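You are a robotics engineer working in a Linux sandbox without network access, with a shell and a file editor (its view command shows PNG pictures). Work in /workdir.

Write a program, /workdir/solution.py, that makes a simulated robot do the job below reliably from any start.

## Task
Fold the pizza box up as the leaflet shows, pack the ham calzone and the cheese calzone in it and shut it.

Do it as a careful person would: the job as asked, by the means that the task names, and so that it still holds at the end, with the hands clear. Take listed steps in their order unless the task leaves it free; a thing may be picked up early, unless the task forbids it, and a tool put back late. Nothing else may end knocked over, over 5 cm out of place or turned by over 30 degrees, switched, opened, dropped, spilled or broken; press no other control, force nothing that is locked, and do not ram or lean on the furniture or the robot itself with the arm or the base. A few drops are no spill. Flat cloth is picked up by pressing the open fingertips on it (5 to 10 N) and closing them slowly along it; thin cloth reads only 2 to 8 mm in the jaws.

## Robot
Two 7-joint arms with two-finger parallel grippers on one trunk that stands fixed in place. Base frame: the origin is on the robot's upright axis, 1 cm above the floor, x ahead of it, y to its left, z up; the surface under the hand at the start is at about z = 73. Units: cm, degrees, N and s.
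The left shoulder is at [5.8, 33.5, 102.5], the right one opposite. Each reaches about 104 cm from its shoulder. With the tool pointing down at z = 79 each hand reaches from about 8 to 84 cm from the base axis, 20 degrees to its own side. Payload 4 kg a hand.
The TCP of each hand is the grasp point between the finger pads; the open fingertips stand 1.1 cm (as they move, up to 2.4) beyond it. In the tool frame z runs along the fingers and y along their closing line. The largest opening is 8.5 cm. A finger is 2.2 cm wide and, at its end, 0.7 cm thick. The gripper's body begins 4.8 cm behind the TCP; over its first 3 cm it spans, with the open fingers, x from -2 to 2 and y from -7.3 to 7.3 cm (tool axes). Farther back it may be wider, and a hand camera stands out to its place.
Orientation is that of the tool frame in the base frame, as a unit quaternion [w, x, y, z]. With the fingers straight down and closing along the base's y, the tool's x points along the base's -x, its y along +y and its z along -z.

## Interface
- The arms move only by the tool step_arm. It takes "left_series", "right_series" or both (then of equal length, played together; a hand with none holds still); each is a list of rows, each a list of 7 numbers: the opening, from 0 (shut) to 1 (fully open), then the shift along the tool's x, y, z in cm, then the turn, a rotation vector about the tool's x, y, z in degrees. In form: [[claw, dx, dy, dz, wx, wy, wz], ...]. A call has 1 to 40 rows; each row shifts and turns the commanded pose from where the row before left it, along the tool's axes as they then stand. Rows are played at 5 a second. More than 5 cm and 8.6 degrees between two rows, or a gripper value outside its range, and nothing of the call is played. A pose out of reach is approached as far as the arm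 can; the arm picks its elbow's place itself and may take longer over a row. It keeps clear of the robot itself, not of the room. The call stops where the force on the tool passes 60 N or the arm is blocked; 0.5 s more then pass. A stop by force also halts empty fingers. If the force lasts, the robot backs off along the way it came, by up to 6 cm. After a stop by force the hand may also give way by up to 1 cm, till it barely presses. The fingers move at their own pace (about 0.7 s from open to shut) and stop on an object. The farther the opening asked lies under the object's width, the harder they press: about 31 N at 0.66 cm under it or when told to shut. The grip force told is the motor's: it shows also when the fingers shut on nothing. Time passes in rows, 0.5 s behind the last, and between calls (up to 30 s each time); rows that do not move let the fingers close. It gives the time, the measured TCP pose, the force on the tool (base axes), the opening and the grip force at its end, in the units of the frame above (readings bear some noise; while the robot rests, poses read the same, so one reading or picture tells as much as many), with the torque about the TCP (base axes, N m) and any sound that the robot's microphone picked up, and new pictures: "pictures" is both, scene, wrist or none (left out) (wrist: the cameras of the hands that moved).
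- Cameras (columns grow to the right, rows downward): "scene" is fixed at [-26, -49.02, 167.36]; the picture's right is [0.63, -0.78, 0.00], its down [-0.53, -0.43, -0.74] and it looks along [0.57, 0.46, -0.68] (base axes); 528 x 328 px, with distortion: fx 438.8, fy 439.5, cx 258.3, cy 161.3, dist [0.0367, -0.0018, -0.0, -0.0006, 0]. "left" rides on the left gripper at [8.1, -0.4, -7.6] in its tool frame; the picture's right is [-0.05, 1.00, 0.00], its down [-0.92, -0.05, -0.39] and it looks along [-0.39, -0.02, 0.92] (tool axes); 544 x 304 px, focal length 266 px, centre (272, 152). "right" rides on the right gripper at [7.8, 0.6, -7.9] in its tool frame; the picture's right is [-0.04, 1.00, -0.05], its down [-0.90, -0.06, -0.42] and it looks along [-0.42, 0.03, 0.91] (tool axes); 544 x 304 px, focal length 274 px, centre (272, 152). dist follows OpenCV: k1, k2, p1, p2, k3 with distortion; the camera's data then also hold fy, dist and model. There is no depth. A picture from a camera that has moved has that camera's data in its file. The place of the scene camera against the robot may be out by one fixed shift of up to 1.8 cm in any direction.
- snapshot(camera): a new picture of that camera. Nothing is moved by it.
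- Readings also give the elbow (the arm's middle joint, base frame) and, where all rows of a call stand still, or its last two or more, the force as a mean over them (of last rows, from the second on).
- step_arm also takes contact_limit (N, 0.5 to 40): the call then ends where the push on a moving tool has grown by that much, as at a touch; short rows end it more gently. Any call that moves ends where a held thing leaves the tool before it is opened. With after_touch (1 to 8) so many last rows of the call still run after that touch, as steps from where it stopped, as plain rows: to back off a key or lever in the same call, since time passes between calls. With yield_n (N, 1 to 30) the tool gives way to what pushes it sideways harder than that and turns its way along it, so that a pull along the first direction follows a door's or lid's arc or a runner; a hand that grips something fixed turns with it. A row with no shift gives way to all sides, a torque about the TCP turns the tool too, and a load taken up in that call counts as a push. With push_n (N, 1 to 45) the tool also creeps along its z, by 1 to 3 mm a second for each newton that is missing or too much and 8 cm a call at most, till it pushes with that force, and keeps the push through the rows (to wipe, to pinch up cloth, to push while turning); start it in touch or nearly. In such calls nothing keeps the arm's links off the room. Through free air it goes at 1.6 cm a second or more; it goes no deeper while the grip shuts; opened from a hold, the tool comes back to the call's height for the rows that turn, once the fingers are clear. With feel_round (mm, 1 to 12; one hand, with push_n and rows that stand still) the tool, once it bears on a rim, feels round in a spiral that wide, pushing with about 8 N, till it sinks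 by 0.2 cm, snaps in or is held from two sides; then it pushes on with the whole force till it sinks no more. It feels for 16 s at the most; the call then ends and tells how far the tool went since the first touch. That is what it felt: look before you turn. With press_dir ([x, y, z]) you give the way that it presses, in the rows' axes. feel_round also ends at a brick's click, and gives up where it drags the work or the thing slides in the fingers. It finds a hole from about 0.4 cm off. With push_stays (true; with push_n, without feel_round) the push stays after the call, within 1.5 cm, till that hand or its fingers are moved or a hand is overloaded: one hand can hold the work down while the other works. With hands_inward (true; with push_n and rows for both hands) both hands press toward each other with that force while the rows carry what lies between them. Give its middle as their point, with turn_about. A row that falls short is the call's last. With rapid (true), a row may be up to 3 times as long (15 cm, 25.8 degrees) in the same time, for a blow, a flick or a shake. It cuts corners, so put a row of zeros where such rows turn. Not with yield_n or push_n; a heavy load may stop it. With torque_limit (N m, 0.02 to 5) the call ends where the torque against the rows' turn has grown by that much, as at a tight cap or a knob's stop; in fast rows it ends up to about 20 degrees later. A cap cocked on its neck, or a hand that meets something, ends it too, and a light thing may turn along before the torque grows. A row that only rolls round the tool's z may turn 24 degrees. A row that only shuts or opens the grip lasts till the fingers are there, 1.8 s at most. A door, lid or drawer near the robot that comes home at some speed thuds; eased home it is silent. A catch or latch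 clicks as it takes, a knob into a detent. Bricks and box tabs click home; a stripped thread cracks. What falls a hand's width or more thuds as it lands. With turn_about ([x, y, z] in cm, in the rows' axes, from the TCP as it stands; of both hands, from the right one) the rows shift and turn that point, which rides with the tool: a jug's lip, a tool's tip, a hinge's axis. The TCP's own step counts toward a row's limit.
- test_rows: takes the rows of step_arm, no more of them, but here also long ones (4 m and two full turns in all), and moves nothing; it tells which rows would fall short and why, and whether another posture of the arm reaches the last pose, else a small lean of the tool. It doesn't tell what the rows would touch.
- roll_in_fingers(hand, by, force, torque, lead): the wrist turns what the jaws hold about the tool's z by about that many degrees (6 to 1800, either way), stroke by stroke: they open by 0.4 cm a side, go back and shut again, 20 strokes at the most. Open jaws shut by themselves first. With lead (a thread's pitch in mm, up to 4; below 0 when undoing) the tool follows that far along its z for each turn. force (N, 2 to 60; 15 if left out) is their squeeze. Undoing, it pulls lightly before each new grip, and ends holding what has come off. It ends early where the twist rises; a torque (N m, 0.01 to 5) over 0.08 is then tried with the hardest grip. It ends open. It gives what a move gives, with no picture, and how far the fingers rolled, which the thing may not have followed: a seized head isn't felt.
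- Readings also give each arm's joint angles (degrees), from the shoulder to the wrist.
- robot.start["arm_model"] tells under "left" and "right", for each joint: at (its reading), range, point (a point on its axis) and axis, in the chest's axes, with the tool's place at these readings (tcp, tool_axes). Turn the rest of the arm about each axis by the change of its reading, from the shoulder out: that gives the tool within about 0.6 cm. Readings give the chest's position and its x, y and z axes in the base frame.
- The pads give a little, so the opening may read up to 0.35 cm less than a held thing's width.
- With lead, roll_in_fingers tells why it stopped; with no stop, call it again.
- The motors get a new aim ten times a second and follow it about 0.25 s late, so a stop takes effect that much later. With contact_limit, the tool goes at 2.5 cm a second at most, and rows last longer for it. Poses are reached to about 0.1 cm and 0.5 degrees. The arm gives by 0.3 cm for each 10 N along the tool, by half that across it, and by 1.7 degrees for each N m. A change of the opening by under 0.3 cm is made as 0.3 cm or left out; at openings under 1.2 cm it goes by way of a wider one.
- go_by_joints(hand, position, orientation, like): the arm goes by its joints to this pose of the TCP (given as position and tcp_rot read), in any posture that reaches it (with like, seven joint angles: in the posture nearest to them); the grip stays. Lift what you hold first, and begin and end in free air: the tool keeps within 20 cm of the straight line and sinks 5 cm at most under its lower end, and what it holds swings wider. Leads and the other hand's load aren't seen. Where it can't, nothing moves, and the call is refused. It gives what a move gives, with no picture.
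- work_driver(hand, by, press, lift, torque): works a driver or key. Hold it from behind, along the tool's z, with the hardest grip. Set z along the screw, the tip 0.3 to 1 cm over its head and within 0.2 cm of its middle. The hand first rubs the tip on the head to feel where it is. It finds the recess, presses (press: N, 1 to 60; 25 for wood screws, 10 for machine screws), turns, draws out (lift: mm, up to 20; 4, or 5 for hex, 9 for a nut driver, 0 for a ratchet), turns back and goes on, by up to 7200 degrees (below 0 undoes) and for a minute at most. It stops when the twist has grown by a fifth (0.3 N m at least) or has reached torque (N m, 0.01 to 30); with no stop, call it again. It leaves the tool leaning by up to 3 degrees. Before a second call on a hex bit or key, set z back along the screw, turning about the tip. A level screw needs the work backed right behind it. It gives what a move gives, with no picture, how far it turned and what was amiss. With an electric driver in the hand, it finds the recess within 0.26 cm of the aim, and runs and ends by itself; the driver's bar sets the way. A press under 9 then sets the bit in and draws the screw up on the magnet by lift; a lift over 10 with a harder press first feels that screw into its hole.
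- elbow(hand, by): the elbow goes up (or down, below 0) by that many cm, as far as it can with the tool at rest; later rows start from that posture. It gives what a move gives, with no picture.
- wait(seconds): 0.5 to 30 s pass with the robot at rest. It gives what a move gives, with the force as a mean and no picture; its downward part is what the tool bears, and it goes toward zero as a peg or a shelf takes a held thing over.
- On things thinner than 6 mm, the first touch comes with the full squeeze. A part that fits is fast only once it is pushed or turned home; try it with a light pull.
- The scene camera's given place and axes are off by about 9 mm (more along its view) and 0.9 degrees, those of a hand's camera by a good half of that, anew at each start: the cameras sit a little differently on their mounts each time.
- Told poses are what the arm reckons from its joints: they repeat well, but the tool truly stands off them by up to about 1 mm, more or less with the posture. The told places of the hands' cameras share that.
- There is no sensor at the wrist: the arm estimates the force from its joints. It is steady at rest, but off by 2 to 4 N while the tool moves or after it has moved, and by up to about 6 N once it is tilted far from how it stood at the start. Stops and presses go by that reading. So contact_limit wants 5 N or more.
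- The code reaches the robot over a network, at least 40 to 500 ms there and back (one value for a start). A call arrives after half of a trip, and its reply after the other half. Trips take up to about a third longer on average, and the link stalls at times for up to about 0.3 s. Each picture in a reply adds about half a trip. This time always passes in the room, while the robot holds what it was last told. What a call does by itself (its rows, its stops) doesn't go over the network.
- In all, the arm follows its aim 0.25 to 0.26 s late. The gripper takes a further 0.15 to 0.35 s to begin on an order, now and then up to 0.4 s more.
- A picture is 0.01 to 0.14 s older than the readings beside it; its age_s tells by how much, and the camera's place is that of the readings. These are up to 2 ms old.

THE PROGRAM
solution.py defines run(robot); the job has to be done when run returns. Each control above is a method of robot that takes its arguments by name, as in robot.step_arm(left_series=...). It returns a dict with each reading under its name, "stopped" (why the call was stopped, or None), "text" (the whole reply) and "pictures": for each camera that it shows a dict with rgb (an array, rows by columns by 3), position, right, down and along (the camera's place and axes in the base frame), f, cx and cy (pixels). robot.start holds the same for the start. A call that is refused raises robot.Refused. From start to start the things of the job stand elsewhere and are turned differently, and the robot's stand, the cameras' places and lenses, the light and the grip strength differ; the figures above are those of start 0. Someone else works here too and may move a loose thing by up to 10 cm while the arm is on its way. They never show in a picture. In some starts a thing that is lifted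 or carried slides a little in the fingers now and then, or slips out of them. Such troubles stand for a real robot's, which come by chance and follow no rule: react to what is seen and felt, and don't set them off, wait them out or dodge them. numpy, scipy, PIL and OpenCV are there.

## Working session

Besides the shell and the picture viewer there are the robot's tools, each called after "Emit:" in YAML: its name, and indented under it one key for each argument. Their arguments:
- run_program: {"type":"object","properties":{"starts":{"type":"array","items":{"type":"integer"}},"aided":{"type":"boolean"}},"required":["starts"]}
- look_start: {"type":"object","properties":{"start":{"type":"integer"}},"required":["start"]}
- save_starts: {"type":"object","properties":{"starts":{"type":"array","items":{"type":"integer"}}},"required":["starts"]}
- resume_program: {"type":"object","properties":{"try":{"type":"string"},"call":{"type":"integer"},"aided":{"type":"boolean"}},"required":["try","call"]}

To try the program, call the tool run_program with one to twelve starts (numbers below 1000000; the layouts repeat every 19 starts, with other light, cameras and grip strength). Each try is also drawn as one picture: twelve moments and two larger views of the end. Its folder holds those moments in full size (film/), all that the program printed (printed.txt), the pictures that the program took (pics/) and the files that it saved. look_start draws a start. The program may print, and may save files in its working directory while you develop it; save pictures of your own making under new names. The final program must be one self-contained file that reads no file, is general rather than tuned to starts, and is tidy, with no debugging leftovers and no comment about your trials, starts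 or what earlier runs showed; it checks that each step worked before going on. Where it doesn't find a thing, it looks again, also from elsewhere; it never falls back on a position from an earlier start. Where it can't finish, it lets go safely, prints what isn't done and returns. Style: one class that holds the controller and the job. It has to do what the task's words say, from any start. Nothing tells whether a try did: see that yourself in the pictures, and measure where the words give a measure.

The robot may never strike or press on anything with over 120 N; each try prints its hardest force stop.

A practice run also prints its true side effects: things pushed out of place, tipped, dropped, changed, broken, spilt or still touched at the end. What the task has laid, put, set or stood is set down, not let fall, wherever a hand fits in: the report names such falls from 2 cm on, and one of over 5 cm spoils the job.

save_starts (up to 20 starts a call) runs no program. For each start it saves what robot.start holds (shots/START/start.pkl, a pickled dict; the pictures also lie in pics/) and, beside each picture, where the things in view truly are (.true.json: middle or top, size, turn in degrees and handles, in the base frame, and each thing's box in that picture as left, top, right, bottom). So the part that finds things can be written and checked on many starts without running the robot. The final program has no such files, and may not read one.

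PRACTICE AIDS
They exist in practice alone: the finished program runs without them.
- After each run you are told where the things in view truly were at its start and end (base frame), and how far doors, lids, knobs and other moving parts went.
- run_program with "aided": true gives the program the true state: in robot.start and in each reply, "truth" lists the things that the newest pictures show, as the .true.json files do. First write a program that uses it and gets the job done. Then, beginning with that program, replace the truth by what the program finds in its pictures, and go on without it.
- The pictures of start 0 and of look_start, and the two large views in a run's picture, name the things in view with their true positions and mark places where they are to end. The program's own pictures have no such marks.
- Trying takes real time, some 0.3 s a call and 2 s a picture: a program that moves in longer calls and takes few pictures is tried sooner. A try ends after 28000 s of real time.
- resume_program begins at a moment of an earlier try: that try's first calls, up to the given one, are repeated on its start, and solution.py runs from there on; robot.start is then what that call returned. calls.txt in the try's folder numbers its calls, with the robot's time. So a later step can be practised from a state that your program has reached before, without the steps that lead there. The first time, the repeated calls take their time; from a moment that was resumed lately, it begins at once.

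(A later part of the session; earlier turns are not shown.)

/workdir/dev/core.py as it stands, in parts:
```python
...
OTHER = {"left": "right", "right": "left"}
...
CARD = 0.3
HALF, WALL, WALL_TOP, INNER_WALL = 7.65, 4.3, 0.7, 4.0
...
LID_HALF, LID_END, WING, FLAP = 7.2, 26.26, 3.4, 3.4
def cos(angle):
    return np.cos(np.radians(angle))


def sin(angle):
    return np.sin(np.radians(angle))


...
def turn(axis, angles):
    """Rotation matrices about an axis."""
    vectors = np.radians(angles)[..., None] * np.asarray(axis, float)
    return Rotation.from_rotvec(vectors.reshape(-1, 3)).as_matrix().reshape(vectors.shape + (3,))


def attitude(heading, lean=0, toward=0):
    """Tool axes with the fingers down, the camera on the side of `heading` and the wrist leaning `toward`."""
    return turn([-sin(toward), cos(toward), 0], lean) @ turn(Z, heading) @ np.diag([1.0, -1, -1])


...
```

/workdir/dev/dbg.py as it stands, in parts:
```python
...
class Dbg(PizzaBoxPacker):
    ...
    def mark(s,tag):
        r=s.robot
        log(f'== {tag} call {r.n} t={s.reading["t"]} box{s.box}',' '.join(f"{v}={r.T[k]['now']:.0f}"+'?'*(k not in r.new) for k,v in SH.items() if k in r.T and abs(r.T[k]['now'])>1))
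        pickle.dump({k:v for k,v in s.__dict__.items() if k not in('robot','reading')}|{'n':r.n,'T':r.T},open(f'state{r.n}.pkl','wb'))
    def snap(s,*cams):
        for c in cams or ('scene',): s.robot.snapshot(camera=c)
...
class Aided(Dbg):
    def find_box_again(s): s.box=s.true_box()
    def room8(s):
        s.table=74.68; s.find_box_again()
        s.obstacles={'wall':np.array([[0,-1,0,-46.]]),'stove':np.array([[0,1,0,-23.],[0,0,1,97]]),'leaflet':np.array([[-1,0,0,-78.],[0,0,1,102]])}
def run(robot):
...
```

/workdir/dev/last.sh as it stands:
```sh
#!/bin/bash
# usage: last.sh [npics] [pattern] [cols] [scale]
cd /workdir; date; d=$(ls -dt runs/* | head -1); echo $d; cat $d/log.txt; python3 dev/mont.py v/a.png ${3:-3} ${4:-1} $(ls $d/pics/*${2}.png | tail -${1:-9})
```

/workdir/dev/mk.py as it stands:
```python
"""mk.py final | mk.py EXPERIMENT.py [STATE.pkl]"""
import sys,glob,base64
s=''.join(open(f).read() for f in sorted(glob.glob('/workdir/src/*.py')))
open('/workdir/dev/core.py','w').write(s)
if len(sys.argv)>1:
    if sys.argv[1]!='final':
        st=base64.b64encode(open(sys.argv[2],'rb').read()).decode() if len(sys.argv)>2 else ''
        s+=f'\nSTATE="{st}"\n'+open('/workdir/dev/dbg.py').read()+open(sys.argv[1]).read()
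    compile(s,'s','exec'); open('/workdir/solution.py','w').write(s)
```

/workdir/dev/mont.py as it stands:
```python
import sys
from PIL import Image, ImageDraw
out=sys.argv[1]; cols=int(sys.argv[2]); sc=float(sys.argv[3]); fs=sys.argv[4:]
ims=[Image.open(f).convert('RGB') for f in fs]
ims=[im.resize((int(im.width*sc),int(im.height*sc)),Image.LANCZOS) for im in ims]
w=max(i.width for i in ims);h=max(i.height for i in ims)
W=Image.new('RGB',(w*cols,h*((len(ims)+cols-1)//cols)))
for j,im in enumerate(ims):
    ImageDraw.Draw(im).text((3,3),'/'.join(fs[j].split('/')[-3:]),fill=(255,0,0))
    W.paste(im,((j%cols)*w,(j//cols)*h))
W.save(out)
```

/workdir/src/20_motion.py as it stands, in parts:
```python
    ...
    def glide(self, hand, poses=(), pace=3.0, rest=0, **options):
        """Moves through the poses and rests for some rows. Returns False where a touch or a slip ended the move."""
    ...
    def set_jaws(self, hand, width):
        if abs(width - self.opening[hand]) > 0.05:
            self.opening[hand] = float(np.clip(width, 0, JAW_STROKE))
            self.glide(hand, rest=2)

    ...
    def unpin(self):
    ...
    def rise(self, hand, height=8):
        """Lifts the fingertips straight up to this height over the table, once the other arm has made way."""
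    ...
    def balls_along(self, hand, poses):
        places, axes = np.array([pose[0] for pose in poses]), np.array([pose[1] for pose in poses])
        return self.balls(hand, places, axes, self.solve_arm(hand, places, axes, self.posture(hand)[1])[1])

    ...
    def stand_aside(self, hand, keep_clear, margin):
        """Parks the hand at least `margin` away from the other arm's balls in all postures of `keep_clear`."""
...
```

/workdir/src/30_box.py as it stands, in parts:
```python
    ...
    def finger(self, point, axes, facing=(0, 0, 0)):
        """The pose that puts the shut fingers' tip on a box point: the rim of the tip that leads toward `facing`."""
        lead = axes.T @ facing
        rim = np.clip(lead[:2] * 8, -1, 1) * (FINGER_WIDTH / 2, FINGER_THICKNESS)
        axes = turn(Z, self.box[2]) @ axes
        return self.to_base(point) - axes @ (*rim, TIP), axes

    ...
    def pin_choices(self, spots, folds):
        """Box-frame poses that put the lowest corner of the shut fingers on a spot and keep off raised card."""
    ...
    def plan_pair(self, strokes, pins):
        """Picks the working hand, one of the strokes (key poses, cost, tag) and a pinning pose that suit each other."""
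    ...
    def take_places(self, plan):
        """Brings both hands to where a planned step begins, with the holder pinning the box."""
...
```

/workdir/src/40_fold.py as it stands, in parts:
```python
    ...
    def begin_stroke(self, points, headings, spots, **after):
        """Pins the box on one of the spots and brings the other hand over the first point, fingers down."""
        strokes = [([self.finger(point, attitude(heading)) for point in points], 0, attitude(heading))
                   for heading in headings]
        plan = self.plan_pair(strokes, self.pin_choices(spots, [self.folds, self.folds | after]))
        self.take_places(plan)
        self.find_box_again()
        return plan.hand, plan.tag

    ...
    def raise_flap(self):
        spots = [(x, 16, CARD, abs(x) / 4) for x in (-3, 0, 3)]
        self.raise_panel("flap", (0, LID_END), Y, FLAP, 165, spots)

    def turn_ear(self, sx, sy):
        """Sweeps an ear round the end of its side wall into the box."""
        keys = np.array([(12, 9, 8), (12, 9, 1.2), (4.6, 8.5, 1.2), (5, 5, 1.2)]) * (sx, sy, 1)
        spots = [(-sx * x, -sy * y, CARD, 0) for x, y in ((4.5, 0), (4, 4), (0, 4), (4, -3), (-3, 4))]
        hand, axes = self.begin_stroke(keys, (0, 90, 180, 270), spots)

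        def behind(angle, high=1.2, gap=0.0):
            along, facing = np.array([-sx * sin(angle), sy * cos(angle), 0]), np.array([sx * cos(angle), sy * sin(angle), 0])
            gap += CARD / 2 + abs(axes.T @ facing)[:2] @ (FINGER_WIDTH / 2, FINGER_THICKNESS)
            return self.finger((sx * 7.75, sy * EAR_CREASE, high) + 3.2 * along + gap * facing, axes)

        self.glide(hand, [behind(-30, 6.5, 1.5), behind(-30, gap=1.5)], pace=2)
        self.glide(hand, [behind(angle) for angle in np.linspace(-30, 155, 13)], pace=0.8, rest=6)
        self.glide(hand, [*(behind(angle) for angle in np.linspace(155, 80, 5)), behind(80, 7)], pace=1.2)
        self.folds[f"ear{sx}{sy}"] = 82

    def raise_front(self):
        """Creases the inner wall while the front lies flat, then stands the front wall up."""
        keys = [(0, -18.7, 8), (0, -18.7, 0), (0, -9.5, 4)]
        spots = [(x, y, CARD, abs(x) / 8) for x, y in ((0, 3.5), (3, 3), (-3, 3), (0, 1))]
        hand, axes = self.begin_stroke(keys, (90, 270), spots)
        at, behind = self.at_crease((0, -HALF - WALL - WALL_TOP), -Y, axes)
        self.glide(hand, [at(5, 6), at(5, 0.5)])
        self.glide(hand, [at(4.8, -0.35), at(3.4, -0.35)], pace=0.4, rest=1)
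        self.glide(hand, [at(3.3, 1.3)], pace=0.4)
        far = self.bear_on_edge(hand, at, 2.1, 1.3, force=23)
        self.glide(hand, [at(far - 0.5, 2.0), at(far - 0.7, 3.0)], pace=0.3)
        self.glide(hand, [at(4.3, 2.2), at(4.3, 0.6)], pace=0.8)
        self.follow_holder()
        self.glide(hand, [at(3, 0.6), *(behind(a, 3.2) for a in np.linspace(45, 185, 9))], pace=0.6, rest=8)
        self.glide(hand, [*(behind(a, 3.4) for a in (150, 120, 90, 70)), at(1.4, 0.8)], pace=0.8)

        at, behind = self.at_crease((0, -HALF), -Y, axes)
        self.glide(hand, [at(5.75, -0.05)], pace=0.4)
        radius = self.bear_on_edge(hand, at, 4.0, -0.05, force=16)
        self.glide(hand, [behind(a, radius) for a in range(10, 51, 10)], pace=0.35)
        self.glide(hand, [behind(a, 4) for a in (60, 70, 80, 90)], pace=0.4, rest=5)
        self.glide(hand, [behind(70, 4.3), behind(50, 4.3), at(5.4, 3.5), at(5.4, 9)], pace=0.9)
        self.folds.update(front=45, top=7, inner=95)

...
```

Emit:
resume_program:
  try: "036_start8"
  call: 128
  aided: true

```text
start 8: the program ran to its end; ended at 364 s after 44 calls; force stops 0; side effects: pizza box lid is still touched; picture: runs/037_start8/film.png
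truly, at the start (base frame, cm): pizza box middle [40.5, 12.3, 74.8], turned -89.0 degrees; ham calzone middle [53.9, -9.2, 77.0], turned 110.0 degrees; pizza box inside top [40.7, 12.3, 75.0], turned -89.0 degrees; cheese calzone middle [43.9, -10.2, 77.0], turned -165.0 degrees; baking board middle [49.1, -10.7, 75.2], turned -89.0 degrees; pizza box left back ear middle [50.2, 22.2, 74.8], turned to 0.0 degrees (shut 90.0, open 0.0); pizza box back wall middle [50.4, 12.4, 74.8], turned to -0.0 degrees (shut 90.0, open 0.0); pizza box left lid wing middle [59.8, 21.4, 74.8], turned to 0.0 degrees (shut 90.0, open 0.0); pizza box left side middle [40.4, 22.1, 74.8], turned to 0.0 degrees (shut 90.0, open 0.0); pizza box lid middle [59.7, 12.6, 74.8], turned to -0.0 degrees (shut 90.0, open 0.0); pizza box right back ear middle [50.4, 2.7, 74.8], turned to 0.0 degrees (shut 90.0, open 0.0); pizza box right lid wing middle [60.1, 3.7, 74.8], turned to 0.0 degrees (shut 90.0, open 0.0); pizza box lid flap middle [68.5, 12.7, 74.8], turned to 0.0 degrees (shut 90.0, open 0.0); pizza box right side middle [40.7, 2.5, 74.8], turned to 0.0 degrees (shut 90.0, open 0.0); pizza box left front ear middle [30.4, 22.0, 74.8], turned to -0.0 degrees (shut 90.0, open 0.0); pizza box front wall middle [30.7, 12.2, 74.8], turned to -0.0 degrees (shut 90.0, open 0.0)
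truly, at the end (base frame, cm): pizza box middle [38.8, 11.7, 74.8], turned -89.0 degrees; ham calzone middle [53.9, -9.2, 77.0], turned 110.0 degrees; pizza box inside top [39.0, 11.7, 75.0], turned -89.0 degrees; cheese calzone middle [43.9, -10.2, 77.0], turned -165.0 degrees; pizza box lid middle [57.9, 12.0, 74.8], turned to 0.1 degrees (shut 90.0, open 0.0); pizza box left lid wing middle [58.1, 19.2, 76.5], turned to 88.3 degrees (shut 90.0, open 0.0); pizza box lid flap middle [66.8, 12.1, 74.8], turned to 0.1 degrees (shut 90.0, open 0.0); pizza box right lid wing middle [58.3, 4.7, 76.5], turned to 87.3 degrees (shut 90.0, open 0.0); pizza box back wall middle [48.6, 11.9, 74.8], turned to -0.1 degrees (shut 90.0, open 0.0); pizza box left back ear middle [46.4, 17.1, 77.0], turned to 82.2 degrees (shut 90.0, open 0.0); pizza box right back ear middle [46.5, 6.6, 77.0], turned to 81.8 degrees (shut 90.0, open 0.0); baking board middle [49.1, -10.7, 75.2], turned -89.0 degrees; pizza box right side middle [38.9, 4.1, 77.0], turned to 89.8 degrees (shut 90.0, open 0.0); pizza box left side middle [38.7, 19.4, 77.0], turned to 89.8 degrees (shut 90.0, open 0.0); pizza box inner wall middle [31.8, 11.6, 77.0], turned to 85.8 degrees (shut 90.0, open 0.0); pizza box left front ear middle [31.4, 16.6, 77.0], turned to 89.5 degrees (shut 90.0, open 0.0)
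truly, parts that move: pizza box left back ear turns from 90 (shut) to 0 (open) degrees: 0 at the start, 0 to 82.2 on the way, 82.2 at the end; pizza box back wall turns from 90 (shut) to 0 (open) degrees: -0 at the start, -0.8 to -0 on the way, -0.1 at the end; pizza box left lid wing turns from 90 (shut) to 0 (open) degrees: 0 at the start, 0 to 156.9 on the way, 88.3 at the end; pizza box left side turns from 90 (shut) to 0 (open) degrees: 0 at the start, 0 to 89.8 on the way, 89.8 at the end; pizza box lid turns from 90 (shut) to 0 (open) degrees: -0 at the start, -0.1 to 0.3 on the way, 0.1 at the end; pizza box right back ear turns from 90 (shut) to 0 (open) degrees: 0 at the start, 0 to 81.8 on the way, 81.8 at the end; pizza box right lid wing turns from 90 (shut) to 0 (open) degrees: 0 at the start, 0 to 155.3 on the way, 87.3 at the end; pizza box lid flap turns from 90 (shut) to 0 (open) degrees: 0 at the start, 0 to 0.1 on the way, 0.1 at the end
```

```bash
cd /workdir && dev/last.sh 6 "" 3 0.8
```

```text
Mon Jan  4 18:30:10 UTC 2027
runs/037_start8
== locked call 136 t=286.9 box[ 39.1  12.1 -88.9] LS=90 RS=90 LFE=90 RFE=90? LBE=82 RBE=82 FW=89 WT=93 IW=86
== wing call 153 t=324.6 box[ 39.2  12.1 -88.9] LS=90 RS=90 LFE=90? RFE=90? LBE=82 RBE=82 FW=89? WT=93 IW=86 LW=88
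== wing call 172 t=363.8 box[ 38.8  11.8 -89.7] LS=90 RS=90 LFE=90 RFE=90? LBE=82 RBE=82 FW=89? WT=93? IW=86 LW=88 RW=87
',h,o); s.mark('flap')
    ~~~~~~~~~~~~^^
  File "solution.py", line 539, in raise_flap
    self.raise_panel("flap", (0, LID_END), Y, FLAP, 165, spots)
    ~~~~~~~~~~~~~~~~^^^^^^^^^^^^^^^^^^^^^^^^^^^^^^^^^^^^^^^^^^^
  File "solution.py", line 517, in raise_panel
    hand, axes = self.begin_stroke(keys, (heading, heading + 180), spots, **{name: 80})
                 ~~~~~~~~~~~~~~~~~^^^^^^^^^^^^^^^^^^^^^^^^^^^^^^^^^^^^^^^^^^^^^^^^^^^^^
  File "solution.py", line 485, in begin_stroke
    self.take_places(plan)
    ~~~~~~~~~~~~~~~~^^^^^^
  File "solution.py", line 466, in take_places
    raise RuntimeError("the hands cannot both reach the box")
RuntimeError: the hands cannot both reach the box
```

```bash
cd /workdir && python3 - <<'E'
p='src/40_fold.py'; s=open(p).read()
s=s.replace('''        strokes = [([self.finger(point, attitude(heading)) for point in points], 0, attitude(heading))
                   for heading in headings]''','''        strokes = [([self.finger(point, attitude(heading)) for point in points], cost, attitude(heading))
                   for heading, cost in headings.items()]''')
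s=s.replace("(heading, heading + 180), spots","{heading + 90 * i: 2 * (i % 2) for i in range(4)}, spots").replace("keys, (0, 90, 180, 270), spots","keys, dict.fromkeys((0, 90, 180, 270), 0), spots").replace("keys, (90, 270), spots","keys, {90: 0, 270: 0}, spots")
s=s.replace("Y, FLAP, 165","Y, FLAP, 185").replace("[(x, 16, CARD, abs(x) / 4) for x in (-3, 0, 3)]","[(x, 15, CARD, abs(x) / 4) for x in (-3, -1.5, 0, 1.5, 3)]")
s+='''
    def raise_back(self):
        """Takes a wing in the jaws and swings the lid and the back wall up as one piece."""
        def holding(sx, axes, angle, back_off=0.0):
            swing = turn(X, angle)
            point = (0, HALF, CARD / 2) + swing @ ((sx * (LID_HALF + 0.05), 10.5, 1.1) - axes[:, 2] * back_off)
            return self.finger(point, swing @ axes)

        strokes = [([holding(sx, attitude(heading, lean, 90), *key) for key in ((0, 7), (0,), (45,), (85,), (42, 6))],
                    0, (sx, attitude(heading, lean, 90))) for sx, heading, lean in product((-1, 1), (90, 270), (15, 30, 45))]
        spots = [(x, y, CARD, 0) for x, y in product((-3.5, 0, 3.5), (-2.5, 1))]
        plan = self.plan_pair(strokes, self.pin_choices(spots, [self.folds | {"back": 90}]))
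        self.take_places(plan)
        self.find_box_again()
        hand, (sx, axes) = plan.hand, plan.tag
        self.set_jaws(hand, 2.5)
        self.glide(hand, [holding(sx, axes, 0, 6), holding(sx, axes, 0)], pace=1.5)
        self.set_jaws(hand, 0)
        self.glide(hand, [holding(sx, axes, angle) for angle in np.linspace(0, 85, 18)], rest=5)
        self.glide(hand, [holding(sx, axes, angle) for angle in np.linspace(85, 42, 8)])
        self.set_jaws(hand, 2.5)
        self.glide(hand, [holding(sx, axes, 42, 6)])
        self.folds["back"] = 42
'''
open(p,'w').write(s)
p='dev/dbg.py'; s=open(p).read()
s=s.replace("[[-1,0,0,-78.],","[[-.94,0,.34,-78*.94+.34*74.7],")
open(p,'w').write(s)
E
cat > /tmp/e.py <<'E'
def main(robot):
    s=Aided(robot); s.room8()
    s.raise_flap(); s.snap('scene'); s.mark('flap'); s.robot.loud=True
    s.raise_back(); s.snap('scene'); s.mark('back'); s.robot.loud=False
    def P(a,hd,rho=12.7,bw=90):
        b=min(a,bw); n=np.array([0,sin(a),-cos(a)])
        p=np.array([0,HALF+WALL*cos(b)+rho*cos(a),.15+WALL*sin(b)+rho*sin(a)])+.15*n
        return s.finger(p,attitude(hd,np.interp(a,(130,175),(20,0)),90),-n)
    A=lambda hd,z:s.finger((0,25,z),attitude(hd,20,90),-Y)
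    strokes=[([A(hd,19),A(hd,8),P(60,hd),P(95,hd),P(135,hd)],0,hd) for hd in (90,270)]
    pl,ax,c=s.pin_choices([(x,-7.3,4.6,abs(x)/8) for x in (-5,0,5)],[s.folds|{'back':90,'lid':45}])
    plan=s.plan_pair(strokes,(pl,ax,c)); s.take_places(plan); s.snap(); s.find_box_again(); s.h,s.hd=h,hd=plan.hand,plan.tag; s.mark('ready'); s.robot.loud=True
    s.glide(h,[A(hd,8)]); s.glide(h,[P(a,hd) for a in range(30,91,10)],pace=1,pictures='scene'); s.glide(h,[P(a,hd) for a in range(95,136,10)],pace=.7,pictures='both')
    s.unpin(); s.rise(OTHER[h],8); s.stand_aside(OTHER[h],s.balls_along(h,[P(a,hd) for a in (150,180)]),3); s.mark('half')
    for a in (150,160,165,170,175,180,183): s.glide(h,[P(a,hd,bw=82 if a<172 else 90)],pace=.5,pictures='both' if a in(165,180) else 'none')
    s.mark('shut'); s.glide(h,[P(170,hd)],pace=.3); s.rise(h,16); s.snap('scene',h); s.mark('end')
E
python3 dev/mk.py /tmp/e.py runs/037_start8/state172.pkl; tail -1 runs/037_start8/calls.txt
```

```text
172 363.9 s snapshot
```

Emit:
resume_program:
  try: "037_start8"
  call: 172
  aided: true

```text
start 8: the program ran to its end; ended at 406 s after 18 calls; force stops 0; side effects: pizza box lid is still touched; picture: runs/038_start8/film.png
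truly, at the start (base frame, cm): pizza box middle [40.5, 12.3, 74.8], turned -89.0 degrees; ham calzone middle [53.9, -9.2, 77.0], turned 110.0 degrees; pizza box inside top [40.7, 12.3, 75.0], turned -89.0 degrees; cheese calzone middle [43.9, -10.2, 77.0], turned -165.0 degrees; baking board middle [49.1, -10.7, 75.2], turned -89.0 degrees; pizza box left back ear middle [50.2, 22.2, 74.8], turned to 0.0 degrees (shut 90.0, open 0.0); pizza box back wall middle [50.4, 12.4, 74.8], turned to -0.0 degrees (shut 90.0, open 0.0); pizza box left lid wing middle [59.8, 21.4, 74.8], turned to 0.0 degrees (shut 90.0, open 0.0); pizza box left side middle [40.4, 22.1, 74.8], turned to 0.0 degrees (shut 90.0, open 0.0); pizza box lid middle [59.7, 12.6, 74.8], turned to -0.0 degrees (shut 90.0, open 0.0); pizza box right back ear middle [50.4, 2.7, 74.8], turned to 0.0 degrees (shut 90.0, open 0.0); pizza box right lid wing middle [60.1, 3.7, 74.8], turned to 0.0 degrees (shut 90.0, open 0.0); pizza box lid flap middle [68.5, 12.7, 74.8], turned to 0.0 degrees (shut 90.0, open 0.0); pizza box right side middle [40.7, 2.5, 74.8], turned to 0.0 degrees (shut 90.0, open 0.0); pizza box left front ear middle [30.4, 22.0, 74.8], turned to -0.0 degrees (shut 90.0, open 0.0); pizza box front wall middle [30.7, 12.2, 74.8], turned to -0.0 degrees (shut 90.0, open 0.0)
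truly, at the end (base frame, cm): pizza box middle [38.2, 12.0, 74.8], turned -89.0 degrees; ham calzone middle [53.9, -9.2, 77.0], turned 110.0 degrees; pizza box inside top [38.4, 12.0, 75.0], turned -89.0 degrees; cheese calzone middle [43.9, -10.2, 77.0], turned -165.0 degrees; pizza box lid middle [57.4, 12.3, 74.8], turned to 0.1 degrees (shut 90.0, open 0.0); pizza box back wall middle [48.1, 12.1, 74.8], turned to -0.1 degrees (shut 90.0, open 0.0); pizza box right lid wing middle [57.8, 5.0, 76.5], turned to 87.3 degrees (shut 90.0, open 0.0); pizza box lid flap middle [64.3, 12.4, 76.5], turned to 97.8 degrees (shut 90.0, open 0.0); pizza box left lid wing middle [57.5, 19.6, 76.5], turned to 88.3 degrees (shut 90.0, open 0.0); pizza box left back ear middle [45.8, 17.3, 77.0], turned to 82.2 degrees (shut 90.0, open 0.0); pizza box right side middle [38.4, 4.3, 77.0], turned to 89.7 degrees (shut 90.0, open 0.0); pizza box left side middle [38.1, 19.6, 77.0], turned to 89.7 degrees (shut 90.0, open 0.0); pizza box inner wall middle [31.3, 11.8, 77.0], turned to 85.8 degrees (shut 90.0, open 0.0); baking board middle [49.1, -10.7, 75.2], turned -89.0 degrees; pizza box wall top middle [30.9, 11.8, 79.1], turned to 93.2 degrees (shut 90.0, open 0.0); pizza box front wall middle [30.6, 11.8, 77.0], turned to 89.3 degrees (shut 90.0, open 0.0)
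truly, parts that move: pizza box left back ear turns from 90 (shut) to 0 (open) degrees: 0 at the start, 0 to 82.2 on the way, 82.2 at the end; pizza box back wall turns from 90 (shut) to 0 (open) degrees: -0 at the start, -0.8 to -0 on the way, -0.1 at the end; pizza box left lid wing turns from 90 (shut) to 0 (open) degrees: 0 at the start, 0 to 156.9 on the way, 88.3 at the end; pizza box left side turns from 90 (shut) to 0 (open) degrees: 0 at the start, 0 to 89.8 on the way, 89.7 at the end; pizza box lid turns from 90 (shut) to 0 (open) degrees: -0 at the start, -0.1 to 0.3 on the way, 0.1 at the end; pizza box right back ear turns from 90 (shut) to 0 (open) degrees: 0 at the start, 0 to 81.8 on the way, 81.8 at the end; pizza box right lid wing turns from 90 (shut) to 0 (open) degrees: 0 at the start, 0 to 155.3 on the way, 87.3 at the end; pizza box lid flap turns from 90 (shut) to 0 (open) degrees: 0 at the start, 0 to 172 on the way, 97.8 at the end
```

```bash
cd /workdir && dev/last.sh 9 "" 3 0.8 | grep -v go_b
```

```text
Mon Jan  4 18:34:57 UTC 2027
runs/038_start8
== flap call 190 t=405.6 box[ 38.2  12.  -88.9] LS=90 RS=90 LFE=90? RFE=90? LBE=82 RBE=82 FW=89? WT=93 IW=86 LW=88 RW=87 FL=98
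Traceback (most recent call last):
  File "solution.py", line 700, in run
    try: main(robot)
         ~~~~^^^^^^^
  File "solution.py", line 705, in main
    s.raise_back(); s.snap('scene'); s.mark('back'); s.robot.loud=False
    ~~~~~~~~~~~~^^
  File "solution.py", line 620, in raise_back
    self.take_places(plan)
    ~~~~~~~~~~~~~~~~^^^^^^
  File "solution.py", line 466, in take_places
    raise RuntimeError("the hands cannot both reach the box")
RuntimeError: the hands cannot both reach the box
```

```bash
cd /workdir && ls . src dev && wc -l src/* dev/*.py
```

```text
.:
dev
pics
runs
shots
solution.py
src
start0
v

dev:
base0.py
base1.py
cal.pkl
cal.py
cal2.py
core.py
dbg.py
feas.py
kin.py
last.sh
mk.py
mont.py
tr.py

src:
00_head.py
10_init.py
20_motion.py
30_box.py
40_fold.py
   81 src/00_head.py
   14 src/10_init.py
  255 src/20_motion.py
  126 src/30_box.py
  154 src/40_fold.py
   27 dev/base0.py
  165 dev/base1.py
   18 dev/cal.py
   28 dev/cal2.py
  630 dev/core.py
   69 dev/dbg.py
   28 dev/feas.py
   32 dev/kin.py
    9 dev/mk.py
   11 dev/mont.py
   30 dev/tr.py
 1677 total
```

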